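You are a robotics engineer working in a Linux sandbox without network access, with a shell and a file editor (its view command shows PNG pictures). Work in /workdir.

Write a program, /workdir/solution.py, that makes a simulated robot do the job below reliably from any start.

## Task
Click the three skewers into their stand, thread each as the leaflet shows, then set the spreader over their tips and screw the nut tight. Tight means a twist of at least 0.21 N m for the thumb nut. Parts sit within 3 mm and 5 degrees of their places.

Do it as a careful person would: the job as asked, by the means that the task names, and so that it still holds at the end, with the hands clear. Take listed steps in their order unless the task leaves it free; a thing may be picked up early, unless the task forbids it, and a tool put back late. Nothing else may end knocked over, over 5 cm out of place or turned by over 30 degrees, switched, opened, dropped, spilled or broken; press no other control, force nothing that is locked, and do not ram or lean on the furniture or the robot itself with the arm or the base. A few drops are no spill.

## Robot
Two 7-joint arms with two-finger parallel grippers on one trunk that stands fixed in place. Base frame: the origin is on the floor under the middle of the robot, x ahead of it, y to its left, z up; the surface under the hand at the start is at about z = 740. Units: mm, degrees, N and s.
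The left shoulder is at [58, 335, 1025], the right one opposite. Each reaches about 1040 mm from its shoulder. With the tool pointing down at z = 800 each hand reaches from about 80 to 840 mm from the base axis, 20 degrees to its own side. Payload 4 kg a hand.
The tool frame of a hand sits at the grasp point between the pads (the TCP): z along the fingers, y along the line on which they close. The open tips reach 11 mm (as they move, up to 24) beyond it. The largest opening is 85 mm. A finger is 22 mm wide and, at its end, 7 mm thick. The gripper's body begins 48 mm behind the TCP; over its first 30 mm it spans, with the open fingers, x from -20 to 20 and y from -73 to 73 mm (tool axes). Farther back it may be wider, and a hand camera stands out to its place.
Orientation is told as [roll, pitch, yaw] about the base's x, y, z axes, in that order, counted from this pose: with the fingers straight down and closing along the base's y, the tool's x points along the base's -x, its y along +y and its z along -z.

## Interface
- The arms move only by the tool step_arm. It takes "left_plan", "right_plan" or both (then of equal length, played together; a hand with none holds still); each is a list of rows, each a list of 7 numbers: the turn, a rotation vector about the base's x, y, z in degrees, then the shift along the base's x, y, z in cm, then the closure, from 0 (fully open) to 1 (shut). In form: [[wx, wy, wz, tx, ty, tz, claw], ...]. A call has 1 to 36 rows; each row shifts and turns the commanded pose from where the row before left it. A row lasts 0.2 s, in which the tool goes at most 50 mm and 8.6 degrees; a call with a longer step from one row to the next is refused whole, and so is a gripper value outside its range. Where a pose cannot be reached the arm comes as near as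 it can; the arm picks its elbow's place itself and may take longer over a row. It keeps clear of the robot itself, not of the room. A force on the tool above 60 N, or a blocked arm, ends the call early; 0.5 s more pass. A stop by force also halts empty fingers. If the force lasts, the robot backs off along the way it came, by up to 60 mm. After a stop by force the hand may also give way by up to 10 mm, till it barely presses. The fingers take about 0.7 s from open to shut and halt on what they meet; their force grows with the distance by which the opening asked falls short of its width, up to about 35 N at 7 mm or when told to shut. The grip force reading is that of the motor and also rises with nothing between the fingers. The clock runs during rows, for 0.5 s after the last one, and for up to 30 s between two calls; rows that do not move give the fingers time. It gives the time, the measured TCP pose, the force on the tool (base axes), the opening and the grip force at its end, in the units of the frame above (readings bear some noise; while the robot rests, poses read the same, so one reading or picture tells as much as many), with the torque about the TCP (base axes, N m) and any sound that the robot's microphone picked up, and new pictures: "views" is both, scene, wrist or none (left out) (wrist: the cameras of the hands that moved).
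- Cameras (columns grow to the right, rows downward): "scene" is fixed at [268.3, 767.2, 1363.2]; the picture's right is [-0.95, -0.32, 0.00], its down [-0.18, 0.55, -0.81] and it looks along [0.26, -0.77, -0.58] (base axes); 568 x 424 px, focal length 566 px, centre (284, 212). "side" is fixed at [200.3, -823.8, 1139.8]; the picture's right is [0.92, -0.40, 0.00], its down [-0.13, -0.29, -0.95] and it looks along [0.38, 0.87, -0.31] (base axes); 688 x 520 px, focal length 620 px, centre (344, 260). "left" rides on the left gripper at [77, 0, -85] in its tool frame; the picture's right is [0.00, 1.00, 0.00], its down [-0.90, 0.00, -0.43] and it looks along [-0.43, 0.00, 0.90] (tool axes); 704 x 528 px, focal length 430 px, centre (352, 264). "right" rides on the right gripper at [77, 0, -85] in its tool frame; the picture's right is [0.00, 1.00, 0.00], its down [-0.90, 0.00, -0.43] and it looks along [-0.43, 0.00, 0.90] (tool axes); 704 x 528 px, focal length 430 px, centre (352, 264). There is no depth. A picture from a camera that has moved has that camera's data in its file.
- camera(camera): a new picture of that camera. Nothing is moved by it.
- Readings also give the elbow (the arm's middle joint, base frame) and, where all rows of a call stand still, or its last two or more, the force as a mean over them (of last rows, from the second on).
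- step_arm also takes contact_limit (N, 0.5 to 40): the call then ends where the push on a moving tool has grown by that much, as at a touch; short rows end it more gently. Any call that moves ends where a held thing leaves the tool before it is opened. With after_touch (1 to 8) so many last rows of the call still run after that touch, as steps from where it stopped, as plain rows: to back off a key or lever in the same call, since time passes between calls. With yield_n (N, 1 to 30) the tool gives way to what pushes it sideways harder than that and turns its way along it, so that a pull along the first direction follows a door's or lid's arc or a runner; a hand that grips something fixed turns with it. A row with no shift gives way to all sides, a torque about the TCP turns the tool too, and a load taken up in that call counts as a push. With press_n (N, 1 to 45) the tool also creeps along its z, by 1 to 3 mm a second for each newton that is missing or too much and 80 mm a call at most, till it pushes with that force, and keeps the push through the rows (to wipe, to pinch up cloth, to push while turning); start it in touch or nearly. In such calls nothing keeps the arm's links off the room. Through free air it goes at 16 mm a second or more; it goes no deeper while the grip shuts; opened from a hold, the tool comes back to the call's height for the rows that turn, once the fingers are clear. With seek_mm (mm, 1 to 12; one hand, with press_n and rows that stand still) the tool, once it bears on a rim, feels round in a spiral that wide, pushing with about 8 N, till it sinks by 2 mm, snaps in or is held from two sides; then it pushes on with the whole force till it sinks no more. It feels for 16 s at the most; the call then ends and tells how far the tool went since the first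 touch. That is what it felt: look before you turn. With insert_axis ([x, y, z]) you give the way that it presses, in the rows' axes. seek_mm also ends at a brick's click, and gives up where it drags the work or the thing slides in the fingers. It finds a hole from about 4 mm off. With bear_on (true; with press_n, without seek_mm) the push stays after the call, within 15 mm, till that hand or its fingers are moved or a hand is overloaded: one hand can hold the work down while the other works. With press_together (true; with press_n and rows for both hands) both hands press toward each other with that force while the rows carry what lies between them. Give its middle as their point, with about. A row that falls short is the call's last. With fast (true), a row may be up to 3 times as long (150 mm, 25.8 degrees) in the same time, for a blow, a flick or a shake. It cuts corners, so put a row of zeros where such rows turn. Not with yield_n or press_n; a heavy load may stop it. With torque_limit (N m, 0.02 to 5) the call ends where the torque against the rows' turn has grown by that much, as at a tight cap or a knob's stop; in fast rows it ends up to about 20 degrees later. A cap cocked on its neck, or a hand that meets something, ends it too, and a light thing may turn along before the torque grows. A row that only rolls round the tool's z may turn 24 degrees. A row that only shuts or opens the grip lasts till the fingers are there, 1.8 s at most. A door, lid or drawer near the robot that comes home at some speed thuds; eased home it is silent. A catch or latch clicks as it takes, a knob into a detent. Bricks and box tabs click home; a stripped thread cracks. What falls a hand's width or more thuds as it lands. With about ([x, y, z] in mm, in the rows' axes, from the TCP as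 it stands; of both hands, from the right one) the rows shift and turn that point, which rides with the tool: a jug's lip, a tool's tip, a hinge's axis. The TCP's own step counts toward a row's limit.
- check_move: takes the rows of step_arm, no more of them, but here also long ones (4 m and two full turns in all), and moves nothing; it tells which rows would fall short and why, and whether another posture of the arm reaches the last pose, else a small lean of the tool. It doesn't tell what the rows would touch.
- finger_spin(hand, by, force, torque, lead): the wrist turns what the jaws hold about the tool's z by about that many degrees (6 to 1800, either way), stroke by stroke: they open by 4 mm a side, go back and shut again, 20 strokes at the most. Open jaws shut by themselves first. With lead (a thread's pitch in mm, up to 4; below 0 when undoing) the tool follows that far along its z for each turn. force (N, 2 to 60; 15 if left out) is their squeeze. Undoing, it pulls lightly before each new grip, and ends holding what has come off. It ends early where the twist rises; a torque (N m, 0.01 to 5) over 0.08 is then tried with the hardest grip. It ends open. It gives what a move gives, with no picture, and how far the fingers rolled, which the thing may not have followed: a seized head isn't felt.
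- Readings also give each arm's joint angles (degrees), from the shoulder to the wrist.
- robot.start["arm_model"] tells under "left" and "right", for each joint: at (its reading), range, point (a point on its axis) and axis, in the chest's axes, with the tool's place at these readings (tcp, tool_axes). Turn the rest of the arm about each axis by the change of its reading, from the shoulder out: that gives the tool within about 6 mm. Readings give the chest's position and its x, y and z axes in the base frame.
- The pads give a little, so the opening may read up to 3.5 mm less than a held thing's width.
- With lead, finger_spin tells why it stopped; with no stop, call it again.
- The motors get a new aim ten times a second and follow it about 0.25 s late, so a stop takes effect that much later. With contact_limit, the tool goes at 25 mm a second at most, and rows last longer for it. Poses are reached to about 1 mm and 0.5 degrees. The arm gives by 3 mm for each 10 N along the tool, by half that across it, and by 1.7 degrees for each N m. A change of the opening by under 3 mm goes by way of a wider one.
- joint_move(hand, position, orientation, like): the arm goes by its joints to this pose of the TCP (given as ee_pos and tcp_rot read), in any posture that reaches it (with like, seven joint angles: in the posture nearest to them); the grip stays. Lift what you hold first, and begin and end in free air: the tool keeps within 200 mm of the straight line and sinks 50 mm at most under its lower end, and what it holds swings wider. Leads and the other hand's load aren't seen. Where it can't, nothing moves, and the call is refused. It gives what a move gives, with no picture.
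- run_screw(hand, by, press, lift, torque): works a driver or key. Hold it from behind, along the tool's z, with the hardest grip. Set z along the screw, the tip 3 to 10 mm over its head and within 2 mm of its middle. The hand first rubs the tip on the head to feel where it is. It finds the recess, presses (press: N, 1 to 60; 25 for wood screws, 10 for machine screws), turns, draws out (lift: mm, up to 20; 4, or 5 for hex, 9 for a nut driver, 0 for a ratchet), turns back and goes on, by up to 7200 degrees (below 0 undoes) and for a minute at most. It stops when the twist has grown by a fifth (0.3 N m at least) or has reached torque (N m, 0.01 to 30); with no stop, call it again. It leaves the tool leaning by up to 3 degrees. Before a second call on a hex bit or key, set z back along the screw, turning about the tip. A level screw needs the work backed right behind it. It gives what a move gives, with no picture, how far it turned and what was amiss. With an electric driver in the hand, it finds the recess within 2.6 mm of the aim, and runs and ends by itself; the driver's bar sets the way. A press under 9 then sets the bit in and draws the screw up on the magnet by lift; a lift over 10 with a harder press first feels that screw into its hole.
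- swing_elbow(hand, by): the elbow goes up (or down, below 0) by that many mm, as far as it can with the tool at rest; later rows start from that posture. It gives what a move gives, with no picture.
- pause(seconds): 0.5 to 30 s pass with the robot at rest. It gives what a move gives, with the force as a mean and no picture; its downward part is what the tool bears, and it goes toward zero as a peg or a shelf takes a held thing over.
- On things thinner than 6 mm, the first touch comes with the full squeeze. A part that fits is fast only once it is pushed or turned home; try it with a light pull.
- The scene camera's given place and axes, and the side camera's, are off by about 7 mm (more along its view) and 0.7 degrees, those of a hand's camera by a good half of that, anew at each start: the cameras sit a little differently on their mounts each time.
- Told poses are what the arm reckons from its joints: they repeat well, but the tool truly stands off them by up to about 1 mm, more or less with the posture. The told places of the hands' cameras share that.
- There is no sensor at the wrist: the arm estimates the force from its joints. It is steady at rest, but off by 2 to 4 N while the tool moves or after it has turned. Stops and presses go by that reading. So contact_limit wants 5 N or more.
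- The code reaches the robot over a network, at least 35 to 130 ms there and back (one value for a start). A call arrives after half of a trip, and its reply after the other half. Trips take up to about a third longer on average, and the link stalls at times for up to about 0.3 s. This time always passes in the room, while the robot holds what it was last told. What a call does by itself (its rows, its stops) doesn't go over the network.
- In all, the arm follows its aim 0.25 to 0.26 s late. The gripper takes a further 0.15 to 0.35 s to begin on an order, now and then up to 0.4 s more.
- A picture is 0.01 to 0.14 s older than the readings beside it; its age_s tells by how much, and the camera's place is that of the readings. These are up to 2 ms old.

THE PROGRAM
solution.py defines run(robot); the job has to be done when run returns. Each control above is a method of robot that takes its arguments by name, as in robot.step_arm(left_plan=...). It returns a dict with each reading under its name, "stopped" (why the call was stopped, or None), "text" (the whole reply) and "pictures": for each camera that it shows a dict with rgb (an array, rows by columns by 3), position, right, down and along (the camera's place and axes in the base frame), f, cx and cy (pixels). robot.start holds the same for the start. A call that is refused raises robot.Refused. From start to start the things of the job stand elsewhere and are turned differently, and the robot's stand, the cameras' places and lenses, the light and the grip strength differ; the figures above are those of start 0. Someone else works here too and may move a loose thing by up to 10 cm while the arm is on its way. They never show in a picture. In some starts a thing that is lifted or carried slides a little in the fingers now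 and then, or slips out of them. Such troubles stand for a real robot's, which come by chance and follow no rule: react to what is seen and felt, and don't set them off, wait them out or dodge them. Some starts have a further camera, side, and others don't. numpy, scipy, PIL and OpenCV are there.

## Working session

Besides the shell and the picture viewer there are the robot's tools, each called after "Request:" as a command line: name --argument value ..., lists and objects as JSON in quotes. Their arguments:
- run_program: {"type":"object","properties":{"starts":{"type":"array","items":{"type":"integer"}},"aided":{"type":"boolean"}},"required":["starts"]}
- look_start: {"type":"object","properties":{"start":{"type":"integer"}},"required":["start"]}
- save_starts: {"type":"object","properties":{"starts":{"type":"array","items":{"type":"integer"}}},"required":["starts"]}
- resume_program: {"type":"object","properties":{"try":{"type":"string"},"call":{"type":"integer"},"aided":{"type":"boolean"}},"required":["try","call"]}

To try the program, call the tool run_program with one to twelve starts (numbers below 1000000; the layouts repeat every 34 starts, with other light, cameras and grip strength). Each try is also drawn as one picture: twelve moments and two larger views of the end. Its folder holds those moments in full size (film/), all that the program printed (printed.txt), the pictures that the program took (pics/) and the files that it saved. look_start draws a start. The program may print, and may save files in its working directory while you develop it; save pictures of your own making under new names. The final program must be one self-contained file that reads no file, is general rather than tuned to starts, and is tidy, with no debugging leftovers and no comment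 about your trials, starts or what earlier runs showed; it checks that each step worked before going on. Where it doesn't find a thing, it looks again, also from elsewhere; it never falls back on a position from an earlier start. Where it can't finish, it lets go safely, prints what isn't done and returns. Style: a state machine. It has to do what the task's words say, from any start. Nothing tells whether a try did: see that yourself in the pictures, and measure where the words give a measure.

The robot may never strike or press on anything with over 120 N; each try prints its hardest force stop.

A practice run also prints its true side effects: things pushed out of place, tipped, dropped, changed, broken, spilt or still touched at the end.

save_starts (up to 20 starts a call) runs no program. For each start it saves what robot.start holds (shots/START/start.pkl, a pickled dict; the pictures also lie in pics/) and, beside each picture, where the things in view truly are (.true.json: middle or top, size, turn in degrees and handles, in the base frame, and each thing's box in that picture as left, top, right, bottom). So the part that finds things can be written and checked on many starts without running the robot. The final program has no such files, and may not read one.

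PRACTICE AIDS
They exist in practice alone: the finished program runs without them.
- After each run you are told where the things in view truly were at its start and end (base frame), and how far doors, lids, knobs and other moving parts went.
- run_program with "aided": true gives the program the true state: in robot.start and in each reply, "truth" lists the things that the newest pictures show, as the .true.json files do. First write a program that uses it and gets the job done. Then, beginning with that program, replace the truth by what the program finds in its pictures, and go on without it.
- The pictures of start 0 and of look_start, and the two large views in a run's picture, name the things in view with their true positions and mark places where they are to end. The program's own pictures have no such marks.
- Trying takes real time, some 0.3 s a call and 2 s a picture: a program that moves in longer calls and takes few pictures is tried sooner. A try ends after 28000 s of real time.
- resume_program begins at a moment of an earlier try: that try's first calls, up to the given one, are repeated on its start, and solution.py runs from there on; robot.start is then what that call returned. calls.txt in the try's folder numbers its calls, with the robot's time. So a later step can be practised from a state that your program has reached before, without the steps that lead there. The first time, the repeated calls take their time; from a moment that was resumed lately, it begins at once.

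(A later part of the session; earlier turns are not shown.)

```bash
cd /workdir/dev; python fin.py 020 | head -150; cat fin.py; cat t94.py
```

```text
402 [545.0, 2.0, 817.0] -1.0
   saus r 1.0 t 0.9 z  0 tilt  0 yaw    0 | r 0.4 t-0.4 z  0 tilt  0 yaw    0 | r-0.4 t-0.5 z  0 tilt  0 yaw    0
   pepp r 1.0 t-1.1 z  0 tilt  0 yaw   -2 | r-0.0 t 0.9 z  0 tilt  0 yaw    0 | r-0.4 t-0.5 z  0 tilt  0 yaw   -2
   shri r 3.0 t-1.0 z  0 tilt  0 yaw   -2 | r 2.1 t-1.4 z  0 tilt  0 yaw   -2 | r 2.4 t-1.2 z  0 tilt  0 yaw    0
   onio r 1.0 t-0.1 z  0 tilt  5 yaw    1 | r 0.4 t-0.4 z  0 tilt  5 yaw    1 | r 0.5 t 0.0 z  0 tilt  5 yaw    0
   toma r-1.0 t-0.1 z  0 tilt  5 yaw    0 | r-0.5 t 0.0 z  0 tilt  5 yaw    0 | r-0.4 t-0.5 z  0 tilt  5 yaw    0
403 [639.0, 48.0, 817.0] -90.0
   saus r 0.0 t 0.0 z  0 tilt  0 yaw    0 | r-0.5 t-0.8 z  0 tilt  0 yaw    0 | r 0.5 t-0.9 z  0 tilt  0 yaw    0
   pepp r 1.0 t 0.0 z  0 tilt  0 yaw   -3 | r 0.3 t-1.3 z  0 tilt  0 yaw    0 | r-0.0 t-0.0 z  0 tilt  0 yaw   -1
   shri r 4.0 t-1.0 z  0 tilt  0 yaw   -1 | r 2.6 t-1.5 z  0 tilt  0 yaw   -1 | r 1.3 t-0.4 z  0 tilt  0 yaw    0
   onio r 1.0 t 0.0 z  0 tilt  6 yaw   -2 | r 0.3 t-1.3 z  0 tilt  5 yaw    1 | r-0.0 t-0.0 z  0 tilt  5 yaw   -2
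   toma r 0.0 t 0.0 z  0 tilt  6 yaw    0 | r-0.5 t-0.8 z  0 tilt  5 yaw    0 | r-0.5 t 0.8 z  0 tilt  4 yaw    0
404 [631.0, 0.0, 817.0] -90.0
   saus r-1.0 t-1.0 z  0 tilt  0 yaw    0 | r 0.8 t-0.5 z  0 tilt  0 yaw    0 | r-0.0 t-0.0 z  0 tilt  0 yaw    0
   pepp r 0.0 t-1.0 z  0 tilt  0 yaw    1 | r 0.8 t-0.5 z  0 tilt  0 yaw   -3 | r-0.0 t-0.0 z  0 tilt  0 yaw    0
   shri r 2.0 t 0.0 z  0 tilt  0 yaw    0 | r 2.6 t-1.5 z  0 tilt  0 yaw    0 | r 2.3 t-2.1 z  0 tilt  0 yaw   -1
   onio r 1.0 t-1.0 z  0 tilt  5 yaw    0 | r 0.8 t-0.5 z  0 tilt  6 yaw   -3 | r 0.5 t-0.9 z  0 tilt  5 yaw    0
   toma r 0.0 t 1.0 z  0 tilt  5 yaw    0 | r-0.0 t 0.0 z  0 tilt  6 yaw    0 | r-0.0 t-0.0 z  0 tilt  5 yaw    0
405 [631.0, 50.0, 817.0] -90.0
   saus r-1.0 t-1.0 z  0 tilt  0 yaw    0 | r 0.8 t-0.5 z  0 tilt  0 yaw    0 | r-0.4 t-1.4 z  0 tilt  0 yaw    0
   pepp r-1.0 t-0.0 z  0 tilt  0 yaw   -1 | r-0.9 t 0.5 z  0 tilt  0 yaw    0 | r-1.8 t-1.0 z  0 tilt  0 yaw   -3
   shri r 1.0 t-1.0 z  0 tilt  0 yaw   -1 | r 1.7 t-1.0 z  0 tilt  0 yaw   -3 | r 3.2 t-1.6 z  0 tilt  0 yaw   -1
   onio r 0.0 t-1.0 z  0 tilt  5 yaw    1 | r 0.8 t-0.5 z  0 tilt  4 yaw   -2 | r 0.5 t-0.9 z -1 tilt  6 yaw   -1
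   toma r 0.0 t-1.0 z  0 tilt  5 yaw    0 | r-0.0 t 0.0 z  0 tilt  4 yaw    0 | r-0.0 t-0.0 z  0 tilt  6 yaw    0
406 [585.0, 95.0, 817.0] -90.0
   saus r 0.0 t 0.0 z  0 tilt  0 yaw    0 | r-0.0 t 0.0 z  0 tilt  0 yaw    0 | r-0.0 t-0.0 z  0 tilt  0 yaw    0
   pepp r 1.0 t 0.0 z  0 tilt  0 yaw   15 | r-0.5 t-0.8 z  0 tilt  0 yaw    0 | r-0.5 t 0.8 z  0 tilt  0 yaw    0
   shri r 3.0 t-2.0 z  0 tilt  0 yaw    1 | r 2.2 t-0.1 z  0 tilt  0 yaw    0 | r 2.3 t-2.1 z  0 tilt  0 yaw   -1
   onio r 1.0 t 0.0 z  0 tilt  5 yaw   -1 | r 0.8 t-0.5 z  0 tilt  5 yaw   -3 | r 0.5 t-0.9 z  0 tilt  6 yaw    0
   toma r-1.0 t-0.0 z  0 tilt  5 yaw    0 | r-0.0 t 0.0 z  0 tilt175 yaw    0 | r-0.9 t-0.5 z  0 tilt  6 yaw    0
407 [581.0, 0.0, 817.0] -90.0
   saus r-1.0 t-0.0 z  0 tilt  0 yaw    0 | r-0.0 t 0.0 z  0 tilt  0 yaw    0 | r-0.9 t-0.5 z  0 tilt  0 yaw    0
   pepp r 0.0 t 1.0 z  0 tilt  0 yaw   -1 | r 0.8 t-0.5 z  0 tilt  0 yaw    1 | r 0.5 t-0.9 z  0 tilt  0 yaw   -1
   shri r 2.0 t-1.0 z  0 tilt  0 yaw    0 | r 1.7 t-1.0 z  0 tilt  0 yaw    0 | r 3.2 t-1.6 z  0 tilt  0 yaw    0
   onio r 0.0 t-1.0 z  0 tilt  5 yaw   -1 | r 0.8 t-0.5 z  0 tilt  5 yaw    0 | r-0.9 t-0.5 z -1 tilt  6 yaw   -1
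   toma r 0.0 t 1.0 z  0 tilt  5 yaw    0 | r-0.0 t 0.0 z  0 tilt  5 yaw    0 | r-0.0 t-0.0 z  0 tilt  6 yaw    0
408 [581.0, 50.0, 817.0] -90.0
   saus r-1.0 t-0.0 z  0 tilt  0 yaw    0 | r 1.3 t 0.4 z  0 tilt  0 yaw    0 | r-0.0 t-0.0 z  0 tilt  0 yaw    0
   pepp r 0.0 t 0.0 z  0 tilt  0 yaw   -2 | r-0.0 t 0.0 z  0 tilt  0 yaw    0 | r 1.3 t-0.4 z  0 tilt  0 yaw    1
   shri r 1.0 t-1.0 z  0 tilt  0 yaw   -1 | r 3.1 t-0.6 z  0 tilt  0 yaw    2 | r 1.8 t-1.2 z  0 tilt  0 yaw   -1
   onio r 1.0 t 0.0 z  0 tilt  5 yaw   -2 | r 0.8 t-0.5 z  0 tilt  5 yaw   -1 | r 0.5 t-0.9 z  0 tilt  5 yaw    0
   toma r 0.0 t 1.0 z  0 tilt  5 yaw    0 | r-0.0 t 0.0 z  0 tilt  5 yaw    0 | r-0.5 t 0.8 z  0 tilt  5 yaw    0
409 [631.0, 50.0, 817.0] -90.0
   saus r-1.0 t-1.0 z  0 tilt  0 yaw    0 | r-0.9 t 0.5 z  0 tilt  0 yaw    0 | r 0.5 t-0.9 z  0 tilt  0 yaw    0
   pepp r 0.0 t-2.0 z  0 tilt  0 yaw   -1 | r-0.5 t-0.8 z  0 tilt  0 yaw    2 | r-0.0 t-0.0 z  0 tilt  0 yaw   -1
   shri r 2.0 t-1.0 z  0 tilt  0 yaw   -1 | r 0.3 t-1.3 z  0 tilt  0 yaw   -1 | r 2.3 t-2.1 z  0 tilt  0 yaw    0
   onio r 1.0 t-1.0 z  0 tilt  5 yaw   -2 | r 0.3 t-1.3 z  0 tilt  5 yaw   -1 | r 0.5 t-0.9 z  0 tilt  5 yaw    1
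   toma r 0.0 t-1.0 z  0 tilt  5 yaw    0 | r-0.9 t 0.5 z  0 tilt  5 yaw    0 | r 0.8 t 0.5 z  0 tilt  5 yaw    0
410 [591.0, 102.0, 817.0] -88.0
   saus r 1.0 t 0.1 z  0 tilt  0 yaw    0 | r 1.0 t-0.1 z  0 tilt  0 yaw    0 | r-0.1 t-1.8 z  0 tilt  0 yaw    0
   pepp r 1.1 t 1.1 z  0 tilt  0 yaw   -1 | r 1.8 t-0.6 z  0 tilt  0 yaw   -1 | r-0.1 t 0.4 z  0 tilt  0 yaw   -1
   shri r 3.0 t-0.9 z  0 tilt  0 yaw   -1 | r 2.2 t-2.0 z  0 tilt  0 yaw   -1 | r 3.5 t-2.2 z  0 tilt  0 yaw   -1
   onio r 1.0 t 0.1 z  0 tilt  5 yaw    0 | r 1.8 t-0.6 z  0 tilt  5 yaw    1 | r-0.5 t-0.9 z -1 tilt  6 yaw    1
   toma r 0.0 t 0.2 z  0 tilt  5 yaw    0 | r 0.2 t 0.4 z  0 tilt  5 yaw    0 | r-1.0 t-0.1 z  0 tilt  6 yaw    0
411 [631.0, 100.0, 817.0] -90.0
   saus r 0.0 t 0.0 z  0 tilt  0 yaw    0 | r 0.5 t 0.9 z  0 tilt  0 yaw    0 | r-0.0 t-0.0 z  0 tilt  0 yaw    0
   pepp r 0.0 t-1.0 z  0 tilt  0 yaw   -3 | r 0.8 t-0.5 z  0 tilt  0 yaw    0 | r-0.0 t-0.0 z  0 tilt  0 yaw    2
   shri r 2.0 t-1.0 z  0 tilt  0 yaw   -1 | r 1.7 t-1.0 z  0 tilt  0 yaw    0 | r 1.3 t-0.4 z  0 tilt  0 yaw   -1
   onio r 1.0 t-1.0 z  0 tilt  5 yaw   -1 | r-0.0 t 0.0 z  0 tilt  6 yaw   -1 | r-0.0 t-0.0 z  0 tilt  5 yaw    1
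   toma r 0.0 t 0.0 z  0 tilt  5 yaw    0 | r-0.9 t 0.5 z  0 tilt  6 yaw    0 | r-0.0 t-0.0 z  0 tilt  5 yaw    0
412 [631.0, 100.0, 817.0] -90.0
   saus r 1.0 t 1.0 z  0 tilt  0 yaw    0 | r-0.0 t 0.0 z  0 tilt  0 yaw    0 | r-0.0 t-0.0 z  0 tilt  0 yaw    0
   pepp r 0.0 t 0.0 z  0 tilt  0 yaw   -2 | r 0.8 t-0.5 z  0 tilt  0 yaw    1 | r-0.0 t-0.0 z  0 tilt  0 yaw    3
   shri r 1.0 t-1.0 z  0 tilt  0 yaw   -2 | r 4.4 t-0.3 z  0 tilt  0 yaw    2 | r 1.8 t-1.2 z  0 tilt  0 yaw   -1
   onio r 1.0 t 0.0 z  0 tilt  4 yaw    1 | r-0.0 t 0.0 z -1 tilt  6 yaw   -1 | r-0.9 t-0.5 z  0 tilt  5 yaw   -2
   toma r-1.0 t 1.0 z  0 tilt  4 yaw    0 | r-0.0 t 0.0 z  0 tilt  6 yaw    0 | r-0.9 t-0.5 z  0 tilt  5 yaw    0
413 [640.0, 50.0, 817.0] -95.0
   saus r 1.1 t 0.6 z  0 tilt  0 yaw    0 | r-0.1 t 0.1 z  0 tilt  0 yaw    0 | r 0.4 t 0.1 z  0 tilt  0 yaw    0
   pepp r 1.1 t 1.6 z  0 tilt  0 yaw   -3 | r-0.1 t 0.1 z  0 tilt  0 yaw  -11 | r 0.4 t 0.1 z  0 tilt  0 yaw   -2
   shri r 2.2 t-0.3 z  0 tilt  0 yaw   -5 | r 1.7 t-0.8 z  0 tilt  0 yaw   -1 | r 3.5 t 1.0 z  0 tilt  0 yaw   -3
   onio r 0.2 t-0.4 z  0 tilt  6 yaw   -2 | r 0.4 t-1.3 z  0 tilt  5 yaw   -2 | r-0.1 t 0.9 z -1 tilt  6 yaw    1
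   toma r 0.2 t 0.5 z  0 tilt  6 yaw    0 | r-0.1 t 0.1 z  0 tilt  5 yaw    0 | r-1.0 t 0.3 z  0 tilt  6 yaw    0
from rr import *
H={'sausage':778,'pepper':794,'shrimp':806,'onion':818,'tomato':836}
for r in runs(sys.argv[1]):
    last={};st=None
    for i,(n,k,rep) in enumerate(r.REC):
        for t in rep.get('truth') or []:
            if 'stand' in t['name']: st=t
            elif st and apart(t['centre'],st['centre'])<62 and t['centre'][2]<850:
                a=azimuth(np.array(t['centre'])-st['centre']);s=int(round((a-st['yaw']-90)/120))%3
                last[[k for k in H if k in t['name']][0],s]=(t,st)
    print(r.name,st['centre'],st['yaw'])
    for k in H:
        o=[]
        for s in range(3):
            if (k,s) in last:
                t,st=last[k,s];a=st['yaw']+90+120*s;d=np.array(t['centre'])-at_height(st['centre']+52*toward(a),H[k])
                o.append(f"r{d@toward(a):4.1f} t{d@toward(a+90):4.1f} z{d[2]:3.0f} tilt{t['tilt']:3.0f} yaw{wrap(t['yaw']-a+90,K[k].period) if K[k].period else 0:5.0f}")
        if o: print('  ',k[:4],' | '.join(o))
# when do seated pieces turn?
from rr import *
tot=collections.defaultdict(list)
for pat in sys.argv[1].split(','):
  for r in runs(pat):
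    H=collections.defaultdict(list);st=None;keys=list(r.SNAP)
    for i,(n,k,rep) in enumerate(r.REC):
        for t in rep.get('truth') or []:
            if 'stand' in t['name']: st=t
            elif st and 40<apart(t['centre'],st['centre'])<62 and 770<t['centre'][2]<850:
                a=azimuth(np.array(t['centre'])-st['centre']);s=int(round((a-st['yaw']-90)/120))%3
                k=[k for k in K if k in t['name']][0];y=t['yaw']-st['yaw']
                kk=[x for x in keys if x[0]<i][-1];n=r.SNAP[kk]['n']
                if n<20 and (not H[k,s] or H[k,s][-1][0]!=y): H[k,s].append((y,kk[1][:3]+str(i-kk[0])+':'+STEPS[n].kind.name[:3]+('=' if STEPS[n].socket==s else '')))
    for (k,s),h in H.items():
        if k in('pepper','shrimp','onion'):
            ch=[(int(wrap(b[0]-a[0])),b[1]) for a,b in zip(h,h[1:])]
            for c,w in ch: tot[k,w].append(c)
            if abs(sum(c for c,_ in ch))>=4: print(r.name,k,s,*[f'{c:+d}@{w}' for c,w in ch][:12])
for k,v in sorted(tot.items(),key=lambda x:-np.square(np.clip(x[1],-9,9)).sum())[:14]: print(k,len(v),'sum',sum(v),'ss',np.square(v).sum())
```

```bash
cd /workdir; cat src/p3.py
```

```text
# ---------------------------------------------------------------- the parts

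AROUND = np.arange(0.0, 360.0, 10.0)
SOCKETS = 52 * toward(np.array([0.0, 120.0, 240.0]))    # in the frame of the stand, and of the spreader
SOCKET_TOP, SOCKET_FLOOR, SHOULDER, STUD_TOP = 28.0, 7.5, 128.0, 155.0
DISH_RADIUS, DISH_FLOOR, POST_WIDTH = 85.0, 8.0, 13.0
SKEWER_LENGTH, SKEWER_POINT = 129.0, 13.0
SKEWER_TIP = SOCKET_FLOOR + SKEWER_LENGTH
SKEWER_ENDS = np.array([-UP, UP]) * SKEWER_LENGTH / 2
BLOCK_HOLES = np.array([[-42.0, 0, 14], [0, 0, 14], [42, 0, 14]])
BLOCK_DEPTH = 24.0


def body(section, profile):
    """Vertices of a solid: the section's radii, drawn in by each (inset, height) of the profile."""
    radii = np.broadcast_to(section, AROUND.shape)
    return np.vstack([(radii - inset)[:, None] * toward(AROUND) + UP * z for inset, z in profile])


def rounded(height, radius):
    return [(radius * (1 - np.cos(a)), side * (height / 2 - radius + radius * np.sin(a)))
            for a in np.radians([0, 20, 40, 65, 90]) for side in (1, -1)]


def squircle(half):
    return half / (abs(toward(AROUND)) ** 4.8).sum(1) ** (1 / 4.8)


def facing(curve, eye):
    """A level loop drawn on a part's top, moved to its underside when the eye is there."""
    points, tangents = curve
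    return (points, tangents) if eye[2] > 0 else (points * [1, 1, -1], -tangents)


def solid_outline(vertices, cue, mouth_height):
    """The silhouette of a convex part with two like faces, and the mouth of its hole."""
    mouth = loop(circle(UP * mouth_height, 3.85, 16)[0][::-1])

    def outline(eye):
        rim = silhouette(vertices * [1, 1, np.copysign(1, eye[2])], eye)
        return [join([rim] + [facing(mouth, eye)] * int(abs(unit(eye)[2]) > 0.4), cue)]
    return outline


def flanks(foot, radius, low, high, eye, count):
    """Both edges of an upright round rod between two heights."""
    side = radius * unit(np.cross(UP, eye - foot))
    return [line(foot + side + low * UP, foot + side + high * UP, count),
            line(foot - side + high * UP, foot - side + low * UP, count)]


def shaft_outline(low, high):
    """The stretch of a skewer between two heights over its middle."""
    return lambda eye: [join(flanks(np.zeros(3), 2.5, low, high, eye, 36), "any")]


def shrimp_outline(eye):
    """The shrimp is a flattened tube, curled round its hole and tapering from its cut head to its tail."""
    out = SHRIMP_GIRTH * unit(np.cross(np.gradient(SHRIMP_SPINE, axis=0), eye / SHRIMP_SQUASH - SHRIMP_SPINE))
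    back, belly = (SHRIMP_SPINE + out)[1:-1] * SHRIMP_SQUASH, (SHRIMP_SPINE - out)[-6:3:-2] * SHRIMP_SQUASH
    return [join([stroke(SHRIMP_HEAD), stroke(back), stroke(SHRIMP_TAIL)], "red"), (*stroke(belly), "any")]


def nut_outline(eye):
    rings = ((8, 13.7), (8, 4.2)) if eye[2] > 0 else ((-2.8, 14.5), (-8, 9), (-8, 4.2))
    collar = flanks(np.zeros(3), 9, -7.7, -5.5, eye, 8) if abs(unit(eye)[2]) < 0.35 else []
    return [(*silhouette(KNURL, eye, 40), "yellow"), join([circle(UP * z, r, 28) for z, r in rings] + collar, "any")]


def block_outline(eye):
    return [(*silhouette(BLOCK_BODY, eye, 40), "any"), (*silhouette(BLOCK_BODY[1::2], eye, 40), "any"),
            join([circle(hole, 3.2, 10) for hole in BLOCK_HOLES], "dark")]


def spreader_outline(eye):
    hub, level = (UP * 7.5, UP * -3.7) if eye[2] > 0 else (UP * -7.5, UP * -7.3)
    curves = [circle(hub, 11.0), circle(hub, 4.15, 12)]
    for ring, out in zip(SOCKETS, unit(SOCKETS)):
        side = 4.3 * np.cross(UP, out)
        rim = circle(ring + level, 8.5)
        clear = (rim[0] - ring) @ out > -6
        curves += [(rim[0][clear], rim[1][clear]), circle(ring + level, 3.3, 10),
                   line(18 * out - side + level, 42 * out - side + level, 8),
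                   line(42 * out + side + level, 18 * out + side + level, 8)]
    return [join(curves, "any")]


def stand_outline(done, dressed=False):
    """The stand after these steps: dish, post, bare sockets and skewers; if dressed, the topmost parts too."""
    tops = {step.socket: step for step in done if step.kind is not SKEWER}
    bare = [join([circle(SOCKETS[i] + UP * SOCKET_TOP, 9.3)], "bright") for i in range(3) if i not in tops]

    def outline(eye):
        rods = flanks(np.zeros(3), 6.5, 30, SHOULDER - 3, eye, 12)
        for i in (step.socket for step in done if step.kind is SKEWER):
            covered = tops[i].seat.p[2] + tops[i].kind.height / 2 if i in tops else SOCKET_TOP
            rods += flanks(SOCKETS[i], 2.5, covered + 2, SKEWER_TIP - SKEWER_POINT, eye, 10)
        parts = [(top.seat(points), tangents @ top.seat.R.T, cue) for top in tops.values() if dressed
                 for points, tangents, cue in top.kind.outline(top.seat.inverse()(eye))]
        return [(*silhouette(DISH, eye, 140), "dark"), join(rods, "dark")] + bare + parts
    return outline


@dataclass(eq=False)
class Kind:
    """A kind of loose part, described about its middle with its hole along z."""
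    name: str
    width: float    # between the pads
    height: float
    period: float    # the turn about z after which it looks the same; 0 for a round part
    shape: np.ndarray
    outline: object
    colour: object = None    # tells from (light, red, yellow) where the part may be
    mark: tuple = (11, 26)    # radius of its coloured patch, and of a ring that is clear of that colour
    mark_at: tuple = (0, 0, 0)
    bites: tuple = ()    # how far the pads may reach below its middle, best first


DISH = np.vstack([circle(UP * z, DISH_RADIUS, 120)[0] for z in (0.5, 14)])
STAND_PARTS = [body(6.5, [(0, 6), (0, SHOULDER)]), body(4, [(0, SHOULDER), (0, STUD_TOP)])] + [
    body(9.5, [(0, 6), (0, SOCKET_TOP)]) + socket for socket in SOCKETS]
BLOCK_BODY = np.array(list(itertools.product((-62, 62), (-24, 24), (-14, 14))), float)
SAUSAGE_BODY = body(16.1, rounded(21, 2.7))
PEPPER_BODY = body(squircle(15.7), rounded(10, 1.8))
ONION_SKIN = body(squircle(14.3), [(0, 5)])
TOMATO_BODY = body(14.4, [(4.2 * (z / 12) ** 2 + 0.4 * (z / 12) ** 4, z) for z in range(-12, 13, 2)])
SHRIMP_GIRTH = through((8.4, 8.5, 8.2, 7.8, 6.3, 3.7), 36)
SHRIMP_CURL = through((12, 13.1, 12.6, 12.4, 10.8, 9.8), 36)
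SHRIMP_HEAD = through(((9, -8, 2.1), (13.2, -7.4, 3.1), (16.7, -6.4, 2.6), (19.2, -5.1, 1.6)), 10)
SHRIMP_TAIL = through(((5.5, -13.2, -2.7), (6.7, -11.9, -2.6), (7.9, -9.9, -3.8), (7.4, -8.5, -1), (5.1, -5.1, -2.8)), 9)
SHRIMP_SQUASH = np.array([1, 1, 0.765])
SHRIMP_SPINE = SHRIMP_CURL * toward(np.linspace(-4, 295.5, 36)) + UP * (SHRIMP_GIRTH - 8.25)
SHRIMP_SECTION = np.interp(AROUND, (0, 56, 176, 236, 300, 320, 345), (21, 21.7, 19.5, 17.3, 14, 15, 21))
SHRIMP_BODY = body(SHRIMP_SECTION, rounded(13, 5))
KNURL = body(14.4, [(0, 6.5), (0, -2.8)])
SPREADER_BODY = np.vstack([np.r_[body(12, [(0, 7.5)]), body(8.5, [(0, -7.5)]) + ring] for ring in SOCKETS])
SPREADER_ARM = np.array(list(itertools.product(range(18, 37, 3), (-4.3, 4.3), (-7.5, -3.5))))
SPREADER_ARMS = [SPREADER_ARM @ turn(UP * angle) for angle in (0, 120, 240)]

SAUSAGE = Kind("sausage", 33.5, 21, 0, SAUSAGE_BODY, solid_outline(SAUSAGE_BODY, "red", 9.4),
               lambda l, r, y: (r > 0.07) & (r < 0.5) & (y < 0.14) & (y > -0.02),
               mark_at=(0, 0, 10), bites=(8.5, 6, 3.5))
PEPPER = Kind("pepper", 32, 10, 90, PEPPER_BODY, solid_outline(PEPPER_BODY, "green", 3.8),
              lambda l, r, y: (r < -0.05) & (r < -y), bites=(4.6, 3.2, 1.8, 0))
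SHRIMP = Kind("shrimp", 40, 13, 360, SHRIMP_BODY, shrimp_outline,
              lambda l, r, y: (r > 0.15) & (r < 0.85) & (y > 0.2), (4.5, 24), (2.5, -8.5, 0), bites=(7.1, 5.7, 4.4, 3))
ONION = Kind("onion", 30, 13, 90, body(squircle(15), rounded(13, 2)), solid_outline(ONION_SKIN, "red", 5),
             lambda l, r, y: (r > 0.1) & (y < -0.03), mark_at=(0, 0, 5), bites=(5.6, 4, 2.5, 1))
TOMATO = Kind("tomato", 28.4, 24, 0, TOMATO_BODY, solid_outline(TOMATO_BODY, "red", 12.1),
              lambda l, r, y: (r > 0.75) & (y > 0.1), bites=(9, 7, 5))
NUT = Kind("nut", 28.9, 16, 0, body(14.3, [(0, 8), (0, -8)]), nut_outline,
           lambda l, r, y: (y > 0.4) & (r > -0.9 * y) & (r < 0.15), mark_at=(0, 0, 4), bites=(6.5, 5, 3.5, 1.5))
SPREADER = Kind("spreader", 24, 15, 120, SPREADER_BODY, spreader_outline,
                lambda l, r, y: (abs(r) < 0.08) & (y < 0.12), (10, 28), (0, 0, 7), bites=(2, 0.5))
BLOCK = Kind("block", 44, 28, 180, BLOCK_BODY, block_outline,
             lambda l, r, y: (r > 0.03) & (r < 0.25) & (y > 0.2), (45, 85))
SKEWER = Kind("skewer", 4.8, SKEWER_LENGTH, 0, body(2.5, [(0, z) for z in np.linspace(-64.5, 64.5, 9)]),
              shaft_outline(-44, 46))
LAYERS = (SAUSAGE, PEPPER, SHRIMP, ONION, TOMATO)    # the leaflet's order, from the bottom up
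OFF_CENTRE = {SHRIMP: (0, -0.6), ONION: (0.4, 1), TOMATO: (-0.3, -0.6)}    # from the skewer, in the part's axes


@dataclass(eq=False)
class Thing:
    kind: Kind
    pose: Frame
    merit: float = 1.0

    @property
    def vertices(self):
        return self.pose(self.kind.shape)

    @property
    def convex_parts(self):
        return np.split(self.vertices, 3 if self.kind is SPREADER else 1)

    @property
    def rise(self):
        """How far the top lies over the middle."""
        return self.vertices[:, 2].max() - self.pose.p[2]

    @property
    def doubt(self):
        """The cost of going for a part that was not seen clearly."""
        return 100 * max(0, 0.7 - self.merit)

    def overlaps(self, other):
        return apart(self.pose.p, other.pose.p) < 20


@dataclass(eq=False)
class Step:
    kind: Kind
    seat: Frame    # where the part is to end, in the frame of the stand
    socket: int = None

    def askew(self, pose):
        """How far a pose is turned from the seat."""
        return wrap(pose.yaw - self.seat.yaw, self.kind.period) if self.kind.period else 0

    def is_met_by(self, pose):
        return abs(pose.p[2] - self.seat.p[2]) < 4 and abs(self.askew(pose)) < 4.5


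def list_steps():
    """The whole job. The play in the holes is used so that the top layers lie level on the shrimp's sloping back."""
    steps = [Step(SKEWER, upright(SOCKETS[i] + UP * (SKEWER_TIP - SKEWER_LENGTH / 2)), i) for i in range(3)]
    level = SOCKET_TOP
    for kind in LAYERS:
        place = upright([*OFF_CENTRE.get(kind, (0, 0)), level + kind.height / 2])
        steps += [Step(kind, upright(SOCKETS[i], 120 * i - 90) @ place, i) for i in range(3)]
        level += kind.height
    return steps + [Step(SPREADER, upright(UP * (SHOULDER + SPREADER.height / 2))),
                    Step(NUT, upright(UP * (SHOULDER + SPREADER.height + NUT.height / 2)))]


STEPS = list_steps()


# ---------------------------------------------------------------- finding things on the table

CELL = 1.5
CORNER = np.array([180.0, -620.0])
GRID = np.dstack([*np.meshgrid(np.arange(CORNER[0], 1040, CELL), np.arange(CORNER[1], 620, CELL), indexing="ij")])
GRID = np.dstack([GRID, np.full(GRID.shape[:2], TABLE)])
BOARD = 6.0


def cells(points):
    index = np.rint((np.asarray(points)[..., :2] - CORNER) / CELL).astype(int)
    return index[..., 0].clip(0, GRID.shape[0] - 1), index[..., 1].clip(0, GRID.shape[1] - 1)


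def disc(radius, hollow=0.0):
    span = np.arange(-int(radius / CELL), int(radius / CELL) + 1) * CELL
    distance = np.hypot(*np.meshgrid(span, span))
    return np.uint8((distance <= radius) & (distance >= hollow))


def bar(angle, radius, hollow=0.0):
    """The cells of a disc that lie on the line through its middle at this azimuth."""
    cover = disc(radius, hollow)
    offsets = np.indices(cover.shape).transpose(1, 2, 0) - len(cover) // 2
    return cover * (abs(offsets @ toward(angle + 90)[:2]) <= 0.5)


def share(mask, kernel):
    return cv2.filter2D(np.float32(mask), -1, np.float32(kernel / kernel.sum()))


def regions(mask, opening, least_area):
    """Contours of the mask's large patches, once everything thinner than the opening is gone."""
    mask = cv2.morphologyEx(np.uint8(mask), cv2.MORPH_OPEN, disc(opening / 2))
    contours = cv2.findContours(mask, cv2.RETR_EXTERNAL, cv2.CHAIN_APPROX_NONE)[0]
    return [c for c in contours if cv2.contourArea(c) * CELL ** 2 > least_area]


def filled(polygon):
    return cv2.fillPoly(np.zeros(GRID.shape[:2], np.uint8), [np.int32(np.rint(polygon))], 1) > 0


def mosaic(views):
    """The table from above as (light, red, yellow), and where it was seen."""
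    total, weights = 0, 1e-30
    for view in views:
        ground = GRID + UP * BOARD
        burnt = view.sample(view.project(ground), view.rgb).max(2) > 247
        nearness = np.exp(-np.linalg.norm(GRID[..., :2] - view.eye[:2], axis=2) / 40)
        weight = (view.shows(ground) * nearness * np.where(burnt, 0.003, 1))[..., None]
        total, weights = total + view.colours(ground) * weight, weights + weight
    return cv2.GaussianBlur(total / weights, (0, 0), 0.7).transpose(2, 0, 1), weights[..., 0] > 1e-20


def find_boards(views, red, yellow):
    """Corners of the cutting boards, whose wood is yellower than the table's."""
    corners = np.array([[150, 57, 0], [-150, 57, 0], [-150, -57, 0], [150, -57, 0]], float)
    edges = [join([line(a, b, 30) for a, b in zip(corners, np.roll(corners, -1, 0))], "yellow")]
    wood = (yellow > 0.15) & (yellow < 0.37) & (abs(red + 0.04) < 0.07)
    evidence = np.float32(wood * ((yellow - np.median(yellow[wood]) - 0.03) / 0.02).clip(-1, 1))[::2, ::2]
    span = np.arange(-60, 61) * 2 * CELL
    offsets = np.dstack([*np.meshgrid(span, span, indexing="ij"), np.zeros((121, 121))])
    scores = []
    for yaw in range(0, 180, 3):
        beyond = (abs(offsets @ turn(UP * yaw)) - corners[0])[..., :2].max(2)
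        scores.append(share(evidence, beyond < 0) - 0.5 * share(evidence, (beyond > 0) & (beyond < 12)))
    scores, boards = np.array(scores), []
    while scores.max() > 0.4 and len(boards) < 2:
        k, i, j = np.unravel_index(scores.argmax(), scores.shape)
        start = upright(GRID[2 * i, 2 * j] + UP * BOARD, 3 * k)
        boards.append(fit(views, lambda eye: edges, start, [4, 4, 0.01, 0.01, 0.01, 2]).pose(corners))
        scores[:, (abs(start.inverse()(GRID[::2, ::2])) - 1.8 * corners[0])[..., :2].max(2) < 0] = 0
    return boards


def within(point, radius):
    return np.linalg.norm(GRID[..., :2] - point[:2], axis=2) < radius


def fit_stand(view, done, pose):
    """The best fit of the stand about a pose and at any turn, or None."""
    for radius, fan in ((14, 20), (0, 120), (5, 10)):
        starts = [upright(pose.p + radius * (k / 18) ** 0.5 * toward(137.5 * k), pose.yaw + wrap(k * 7 / 18 * fan, fan))
                  for k in range(18)]
        found = best_fit([view], stand_outline(done, dressed=True), starts, [4, 4, 0.3, 0.02, 0.02, 3], 4)
        pose = upright(at_height(found.pose.p, TABLE), found.pose.yaw)
    return found if found.support > 0.48 and view.shows(pose(DISH)).mean() > 0.35 else None


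def find_stand(views, done):
    """The fit of the stand, found by way of its dark dish; None if the views do not show it."""
    (light, red, yellow), seen = mosaic(views)
< truncated lines 314-387 >
...sc(kind.mark[1] + 5, kind.mark[1]))
        score = cv2.GaussianBlur(score, (0, 0), 2)
        peaks = (score > 0.3) & (score == ndimage.maximum_filter(score, 21)) & allowed[window]
        points = list(level[peaks][np.argsort(-score[peaks])[:12]])
        marks = (thing.pose(kind.mark_at) for thing in expected if thing.kind is kind)
        points += [m for m in marks if allowed[cells(m)] and view.shows(m) and all(apart(m, p) > 5 for p in points)]
        for point in points:
            starts = functools.partial(resting_poses, view, kind, point, terrain)
            found = best_fit([view], kind.outline, starts(), [6, 6, 0.4, 1, 1, 20], 5 if kind is BLOCK else 3)
            if found.support < 0.85 and kind is kinds[0]:
                tipped = best_fit([view], kind.outline, starts(tumbled=True), [6, 6, 1, 15, 15, 20], 3)
                tipped.support -= 0.08
                found = max(found, tipped, key=lambda f: f.support)
            if found.merit > 0.56 and found.exposure > 0.45:
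                things.append(Thing(kind, found.pose, found.merit))
    return things


def tones(view, points):
    """Light, red and yellow at a grid of points, in steps that are plain to see."""
    light, red, yellow = view.colours(points).transpose(2, 0, 1)
    return np.dstack([np.log(light + 20) / 0.25, red / 0.2, yellow / 0.1])


def ridge(middle, left, right):
    """From 0 to 1, how far the middle tone stands out from those to both of its sides."""
    contrast = ((middle - left) * (middle - right)).sum(2).clip(0)
    return contrast / (contrast + 0.4)


def greyness(tone):
    return (3 - abs(tone * np.float32([0, 3.3, 1.7])).max(2)).clip(0.5, 1)


def spot_fallen_skewers(view, allowed):
    """Where skewers may lie about: thin grey lines of the right length."""
    window = window_of(view, allowed)
    level, scores = GRID[window] + UP * 12, []
    tone = tones(view, level)
    weight = view.shows(level) * greyness(tone)
    for angle in range(0, 180, 3):
        step = np.int32(np.rint(6 / CELL * toward(angle + 90)[:2]))
        marks = weight * ridge(tone, np.roll(tone, step, (0, 1)), np.roll(tone, -step, (0, 1)))
        scores.append(share(marks, bar(angle, 62)) - share(marks, bar(angle, 100, 72)))
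    score, angles = np.max(scores, 0), 3 * np.argmax(scores, 0)
    peaks = (score > 0.35) & (score == ndimage.maximum_filter(score, 41)) & allowed[window]
    return [Thing(SKEWER, Frame(swing(UP, toward(angle)), point), support)
            for point, angle, support in zip(level[peaks], angles[peaks], score[peaks])]


def distinct(things):
    """Keeps the clearest sighting of each spot."""
    kept = []
    for thing in sorted(things, key=lambda t: -t.merit):
        if not any(thing.overlaps(other) for other in kept):
            kept.append(thing)
    return kept


def measure(views, thing, terrain):
    """A loose part's exact pose from close views, the last of which counts most; None if it is not there."""
    kind, pose = thing.kind, thing.pose
    uneven = np.ptp(terrain.heights[cells(pose(1.2 * kind.shape))]) > 2
    if kind is not BLOCK and (uneven or pose.lean > 5 or thing.merit < 0.8):
        starts = [pose] + [Frame(turn(toward(a) * 16) @ levelled(pose), pose.p) for a in range(0, 360, 90)]
        for view in views if pose.lean > 5 or thing.merit < 0.8 else ():
            starts += resting_poses(view, kind, pose(kind.mark_at), terrain, tumbled=True)
        pose = best_fit(views, kind.outline, starts, [5, 5, 4, 12, 12, 15], 4).pose
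    if pose.lean < (3 if kind in (SPREADER, NUT) else 7 if uneven or kind is not SAUSAGE else 15):
        near = terrain.ground[cells(circle(pose.p, 5, 8)[0])]
        height = TABLE + near[abs(pose.p[2] - kind.height / 2 - TABLE - near).argmin()] + kind.height / 2
        height = height if pose.p[2] < height + 4 else pose.p[2]
        pose = Frame(levelled(pose), at_height(pose.p, height))
    found = fit(views[-1:], kind.outline, pose, [3, 3, 0.01, 0.01, 0.01, 10], (4, 3, 2, 1, 0.6))
    return found.pose if found.support > 0.45 else None


def rod_between(foot, point):
    return Frame(swing(UP, point - foot), (foot + point) / 2)


def rod_evidence(views, middles, axes, along, beside=4.5, dark=False):
    """For each of some rods, how clearly the views show a thin grey or dark line at these distances along it."""
    points, marks = middles[:, None] + along[:, None] * axes[:, None], []
    for view in views:
        side = beside * unit(np.cross(axes, middles - view.eye))[:, None]
        middle, left, right = (tones(view, points + way * side) for way in (0, 1, -1))
        shade = (np.percentile(left[..., 0], 70) - middle[..., 0]).clip(0, 1) if dark else greyness(middle)
        marks.append(np.where(view.shows(points), shade * ridge(middle, left, right), 0.1 if dark else 0.35))
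    return np.mean(marks, (0, 2))


def end_match(views, pose):
    """How well the views show a skewer's blunt foot and its tapering point near the ends of a pose."""
    heights = np.r_[np.linspace(-64.5, -52, 10), np.linspace(53, 65.5, 10)]
    flank = np.column_stack([heights, np.interp(heights, [52, 66], [2.5, 0.5])])
    sole = np.array([[-65.7, -1.2], [-65.7, 0], [-65.7, 1.2]])
    shifts, total = np.dstack(np.mgrid[-7:7.1:0.5, -1:1.1:0.25]), 0

    def edge(view, points, step):
        plane = np.array([pose.axis, unit(np.cross(pose.axis, pose.p - view.eye))])
        points = pose.p + (shifts.reshape(-1, 1, 2) + points) @ plane
        change = np.linalg.norm(tones(view, points + step @ plane) - tones(view, points - step @ plane), axis=2)
        return np.where(view.shows(points), change / (change + 2), 0.15).reshape(*shifts.shape[:2], -1)

    for view in views:
        sides = np.sqrt(edge(view, flank, [0, 0.7]) * edge(view, flank * [1, -1], [0, 0.7]))
        foot = sides[..., :10].sum(2) + edge(view, sole, [0.7, 0]).sum(2)
        total += foot.max(1) + sides[..., 10:].sum(2).max(1)
    return total.max()


def settled(ends, terrain):
    """A rod's ends, each raised or lowered by a few mm so that it rests on the terrain."""
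    shares = np.linspace([1, 0], [0, 1], 65)
    sunk = TABLE + terrain.heights[cells(shares @ ends)] + SKEWER.width / 2 - shares @ ends[:, 2]
    lifts = np.array(list(itertools.product(np.arange(-2.5, 3.1, 0.25), repeat=2)))
    return ends + UP * lifts[(lifts.sum(1) + 10 * (sunk - lifts @ shares.T).max(1).clip(0)).argmin(), :, None]


def measure_fallen(views, guess, terrain):
    """A fallen skewer's pose, by an ever narrower search round a guess; None if there is none."""
    ends, random = guess(SKEWER_ENDS), np.random.default_rng(0)
    for spread in (16, 12, 8, 5, 3, 2, 1.2, 0.7):
        count = int(300 * spread) + 300
        ends = np.resize(ends, (count, 2, 3)) + random.normal(0, spread, (count, 2, 3)) * [1, 1, 2]
        ends[..., 2] = TABLE + abs(ends[..., 2] - TABLE)
        axes = unit(ends[:, 1] - ends[:, 0])
        middles = ends.mean(1) + axes * random.normal(0, 3, (count, 1))
        score = rod_evidence(views, middles, axes, np.linspace(-64, 64, int(60 / spread) + 20))
        best = np.argsort(-score)[:count // 60]
        ends = middles[best, None] + axes[best, None] * SKEWER_ENDS[:, 2:]
    beyond = rod_evidence(views, middles[best], axes[best], np.r_[-95:-70, 70:95])
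    if score.max() < 0.5 or score.max() - beyond.mean() < 0.3:
        return None
    ends = np.median(ends, 0)
    ends = max(ends, ends[::-1], key=lambda pair: end_match(views, rod_between(*pair)))
    return rod_between(*settled(ends, terrain))


def measure_held(view, thing):
    """A part's exact pose between the fingers, where it may have slid or swung; None if it is not seen."""
    kind, pose = thing.kind, thing.pose
    axes = axes_about(pose.axis, view.tool.R[:, 1])
    twists = range(-36, 37, 4 if kind is SPREADER else 18) if kind.period else (0,)
    starts = [Frame(turn(pose.axis * twist) @ pose.R, pose.p) for twist in twists]
    kept = best_fit([view], kind.outline, starts, [3, 1, 0.02, 0.02, 0.02, 8], 4, axes)
    starts = [Frame(turn(axes[:, 1] * pitch) @ kept.pose.R, kept.pose.p - UP * sag)
              for pitch in (0, -25, 25) for sag in (0, 6)]
    slid = best_fit([view], kind.outline, starts, [4, 1, 4, 0.02, 12, 8], 4, axes)
    found = slid if slid.support > kept.support + 0.07 else kept
    return found.pose if found.support > 0.45 else None


class Scene:
    """What is known of the table: the terrain, the stand with the steps done, and the loose parts."""

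    def __init__(self, terrain, stand):
        self.terrain, self.stand = terrain, stand
        self.done, self.loose = [], []
        self.block, self.full_holes = None, {0, 1, 2}

    def skewer_in(self, hole):
        return Thing(SKEWER, upright(self.block.pose(BLOCK_HOLES[hole]) + UP * (SKEWER_LENGTH / 2 - BLOCK_DEPTH)))

    def things(self):
        return self.loose + ([self.block, *map(self.skewer_in, self.full_holes)] if self.block else [])

    def assembly(self):
        fitted = [part for step in self.done for part in Thing(step.kind, step.seat).convex_parts]
        return [self.stand(part) for part in STAND_PARTS + fitted]

    def solids(self, but=None):
        """The vertices of every part that stands on the terrain."""
        others = [t for t in self.things() if not (but and t.kind is but.kind and apart(t.pose.p, but.pose.p) < 5)]
        return self.assembly() + [thing.vertices for thing in others]

    def in_dish(self, thing):
        return apart(thing.pose.p, self.stand.p) < DISH_RADIUS

    def holes_of(self, thing):
        """The hole of the block in which a thing stands, if there is one."""
        standing = self.block and thing.kind is SKEWER and thing.pose.lean < 25
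        return {hole for hole in range(3) if standing and thing.overlaps(self.skewer_in(hole))}

    def remove(self, thing):
        self.loose = [other for other in self.loose if other is not thing]
        self.full_holes -= self.holes_of(thing)

    def review(self, views, area):
        """Replaces what is remembered of an area by what the views show there."""
        allowed, expected, seen = area & ~self.terrain.foreign, [t for t in self.loose if t.merit > 0.68], []
        kinds = dict.fromkeys([step.kind for step in STEPS[len(self.done):] if step.kind is not SKEWER] + [BLOCK])
        for view in views:
            view.hide(*self.assembly())
            seen += spot(view, list(kinds), self.terrain, allowed, expected)
            self.loose = [t for t in self.loose if not (area[cells(t.vertices)] & view.shows(t.vertices)).all()]
        self.loose = [old for old in self.loose if not any(old.overlaps(new) for new in seen)]
        self.loose += distinct(thing for thing in seen if thing.kind is not BLOCK)
        for block in distinct(thing for thing in seen if thing.kind is BLOCK)[:1]:
            if self.block and abs(wrap(block.pose.yaw - self.block.pose.yaw)) > 90:
                block.pose = upright(block.pose.p, block.pose.yaw + 180)
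            self.block = block

    def stray_skewers(self, views):
        """Notes skewers that have slipped back into the block, and gives the likeliest places of the missing ones."""
        if len(self.done) + len(self.full_holes) >= 3:
            return []
        for view, hole in itertools.product(views, range(3) if self.block else ()):
            pose = self.skewer_in(hole).pose
            if view.shows(pose(SKEWER.shape)).mean() > 0.6 and angle_between(view.eye - pose.p, UP) > 15:
                if best_fit([view], shaft_outline(-38, 50), [pose], [2, 2, 0.01, 2, 2, 0.01], 3).support > 0.45:
                    self.full_holes.add(hole)
        for view in views:
            view.hide(*(self.skewer_in(hole).vertices for hole in self.full_holes))
        allowed = cv2.erode(np.uint8(within(self.stand.p, 380) & ~self.terrain.foreign), disc(6)) > 0
        return [lead.pose for lead in distinct(t for view in views for t in spot_fallen_skewers(view, allowed))[:2]]

    def sight_stand(self, view):
        """The stand's pose as a view shows it, or None. It is loose on the table and may have moved or turned."""
        old = self.stand
        kept = best_fit([view], stand_outline(self.done, dressed=True), [old], [4, 4, 0.3, 0.02, 0.02, 0.02])
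        moved = fit_stand(view, self.done, old) or find_stand([view], self.done)
        if not moved:
            return None
        change = wrap(moved.pose.yaw - old.yaw, 120)
        credible = moved.merit > kept.merit + 0.015 if abs(change) > 2.5 else len(self.done) <= 3
        pose = upright(moved.pose.p, old.yaw + change * credible)
        fine = fit([view], stand_outline(self.done), pose, [2, 2, 0.3, 0.02, 0.02, 0.02], (1.5, 1, 0.6))
        return upright(at_height(fine.pose.p, TABLE), pose.yaw)

    def track_stand(self, view):
        pose = self.sight_stand(view)
        if pose:
            self.stand = pose
            self.terrain.place_dish(pose.p)
        return pose is not None


def measure_skewer(views, scene, pose, tool):
    """A held skewer's pose from the other hand's views, which are tied to the stand; None if it is not seen."""
    for view in views:
        view.tool += scene.stand.p - (scene.sight_stand(view) or scene.stand).p
        view.develop()
        view.hide(*scene.assembly())
    axes, pads = axes_about(pose.axis, tool.R[:, 1]), pose.inverse()(tool([0, 0, 24]))[2]
    slides, slopes = np.mgrid[-11:11.1:0.7, -0.3:0.3:0.012].reshape(2, -1)
    ways = unit(pose.axis + np.outer(slopes, axes[:, 0]))
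    middles = pose([0, 0, pads]) + np.outer(slides, axes[:, 0]) - pads * ways
    score = rod_evidence(views, middles, ways, np.linspace(-62, pads - 14, 50), beside=3.3, dark=True)
    best = (score - abs(slides) / 160 - abs(slopes) / 4).argmax()
    start = Frame(swing(pose.axis, ways[best]) @ pose.R, middles[best])
    found = fit(views, shaft_outline(-62, pads - 14), start, [1, 0.01, 0.01, 0.01, 2, 0.01], (1.3, 1, 0.7), axes)
    return found.pose if found.support > 0.3 else None


def find_seated(view, scene, step):
    """The pose, in the stand's frame, of a step's part if the view shows it on its rod or in its socket; else None."""
    kind, stand = step.kind, scene.sight_stand(view) or scene.stand
    seat = stand @ step.seat
    yaws = np.arange(0, kind.period, 5 if kind is SPREADER else 30) if kind.period else [0]
    lifts = (0, 4, 8) if kind in (SPREADER, NUT) else (0,)
    starts = [upright(seat.p + UP * lift, seat.yaw + yaw) for yaw in yaws for lift in lifts]
    found = best_fit([view], kind.outline, starts, [1.5, 1.5, 2, 1, 1, 15], 3)
    if kind in LAYERS:
        top = found.pose(circle(UP * (kind.height / 2 - 1), 9.5, 36)[0])
        seen = found.support > 0.45 and kind.colour(*view.colours(top[None]).T).mean() > 0.05
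    else:
        seen = found.support > 0.55 and -4 < found.pose.p[2] - seat.p[2] < max(lifts) + 4
    return stand.inverse() @ found.pose if seen and apart(found.pose.p, seat.p) < 5 else None
```

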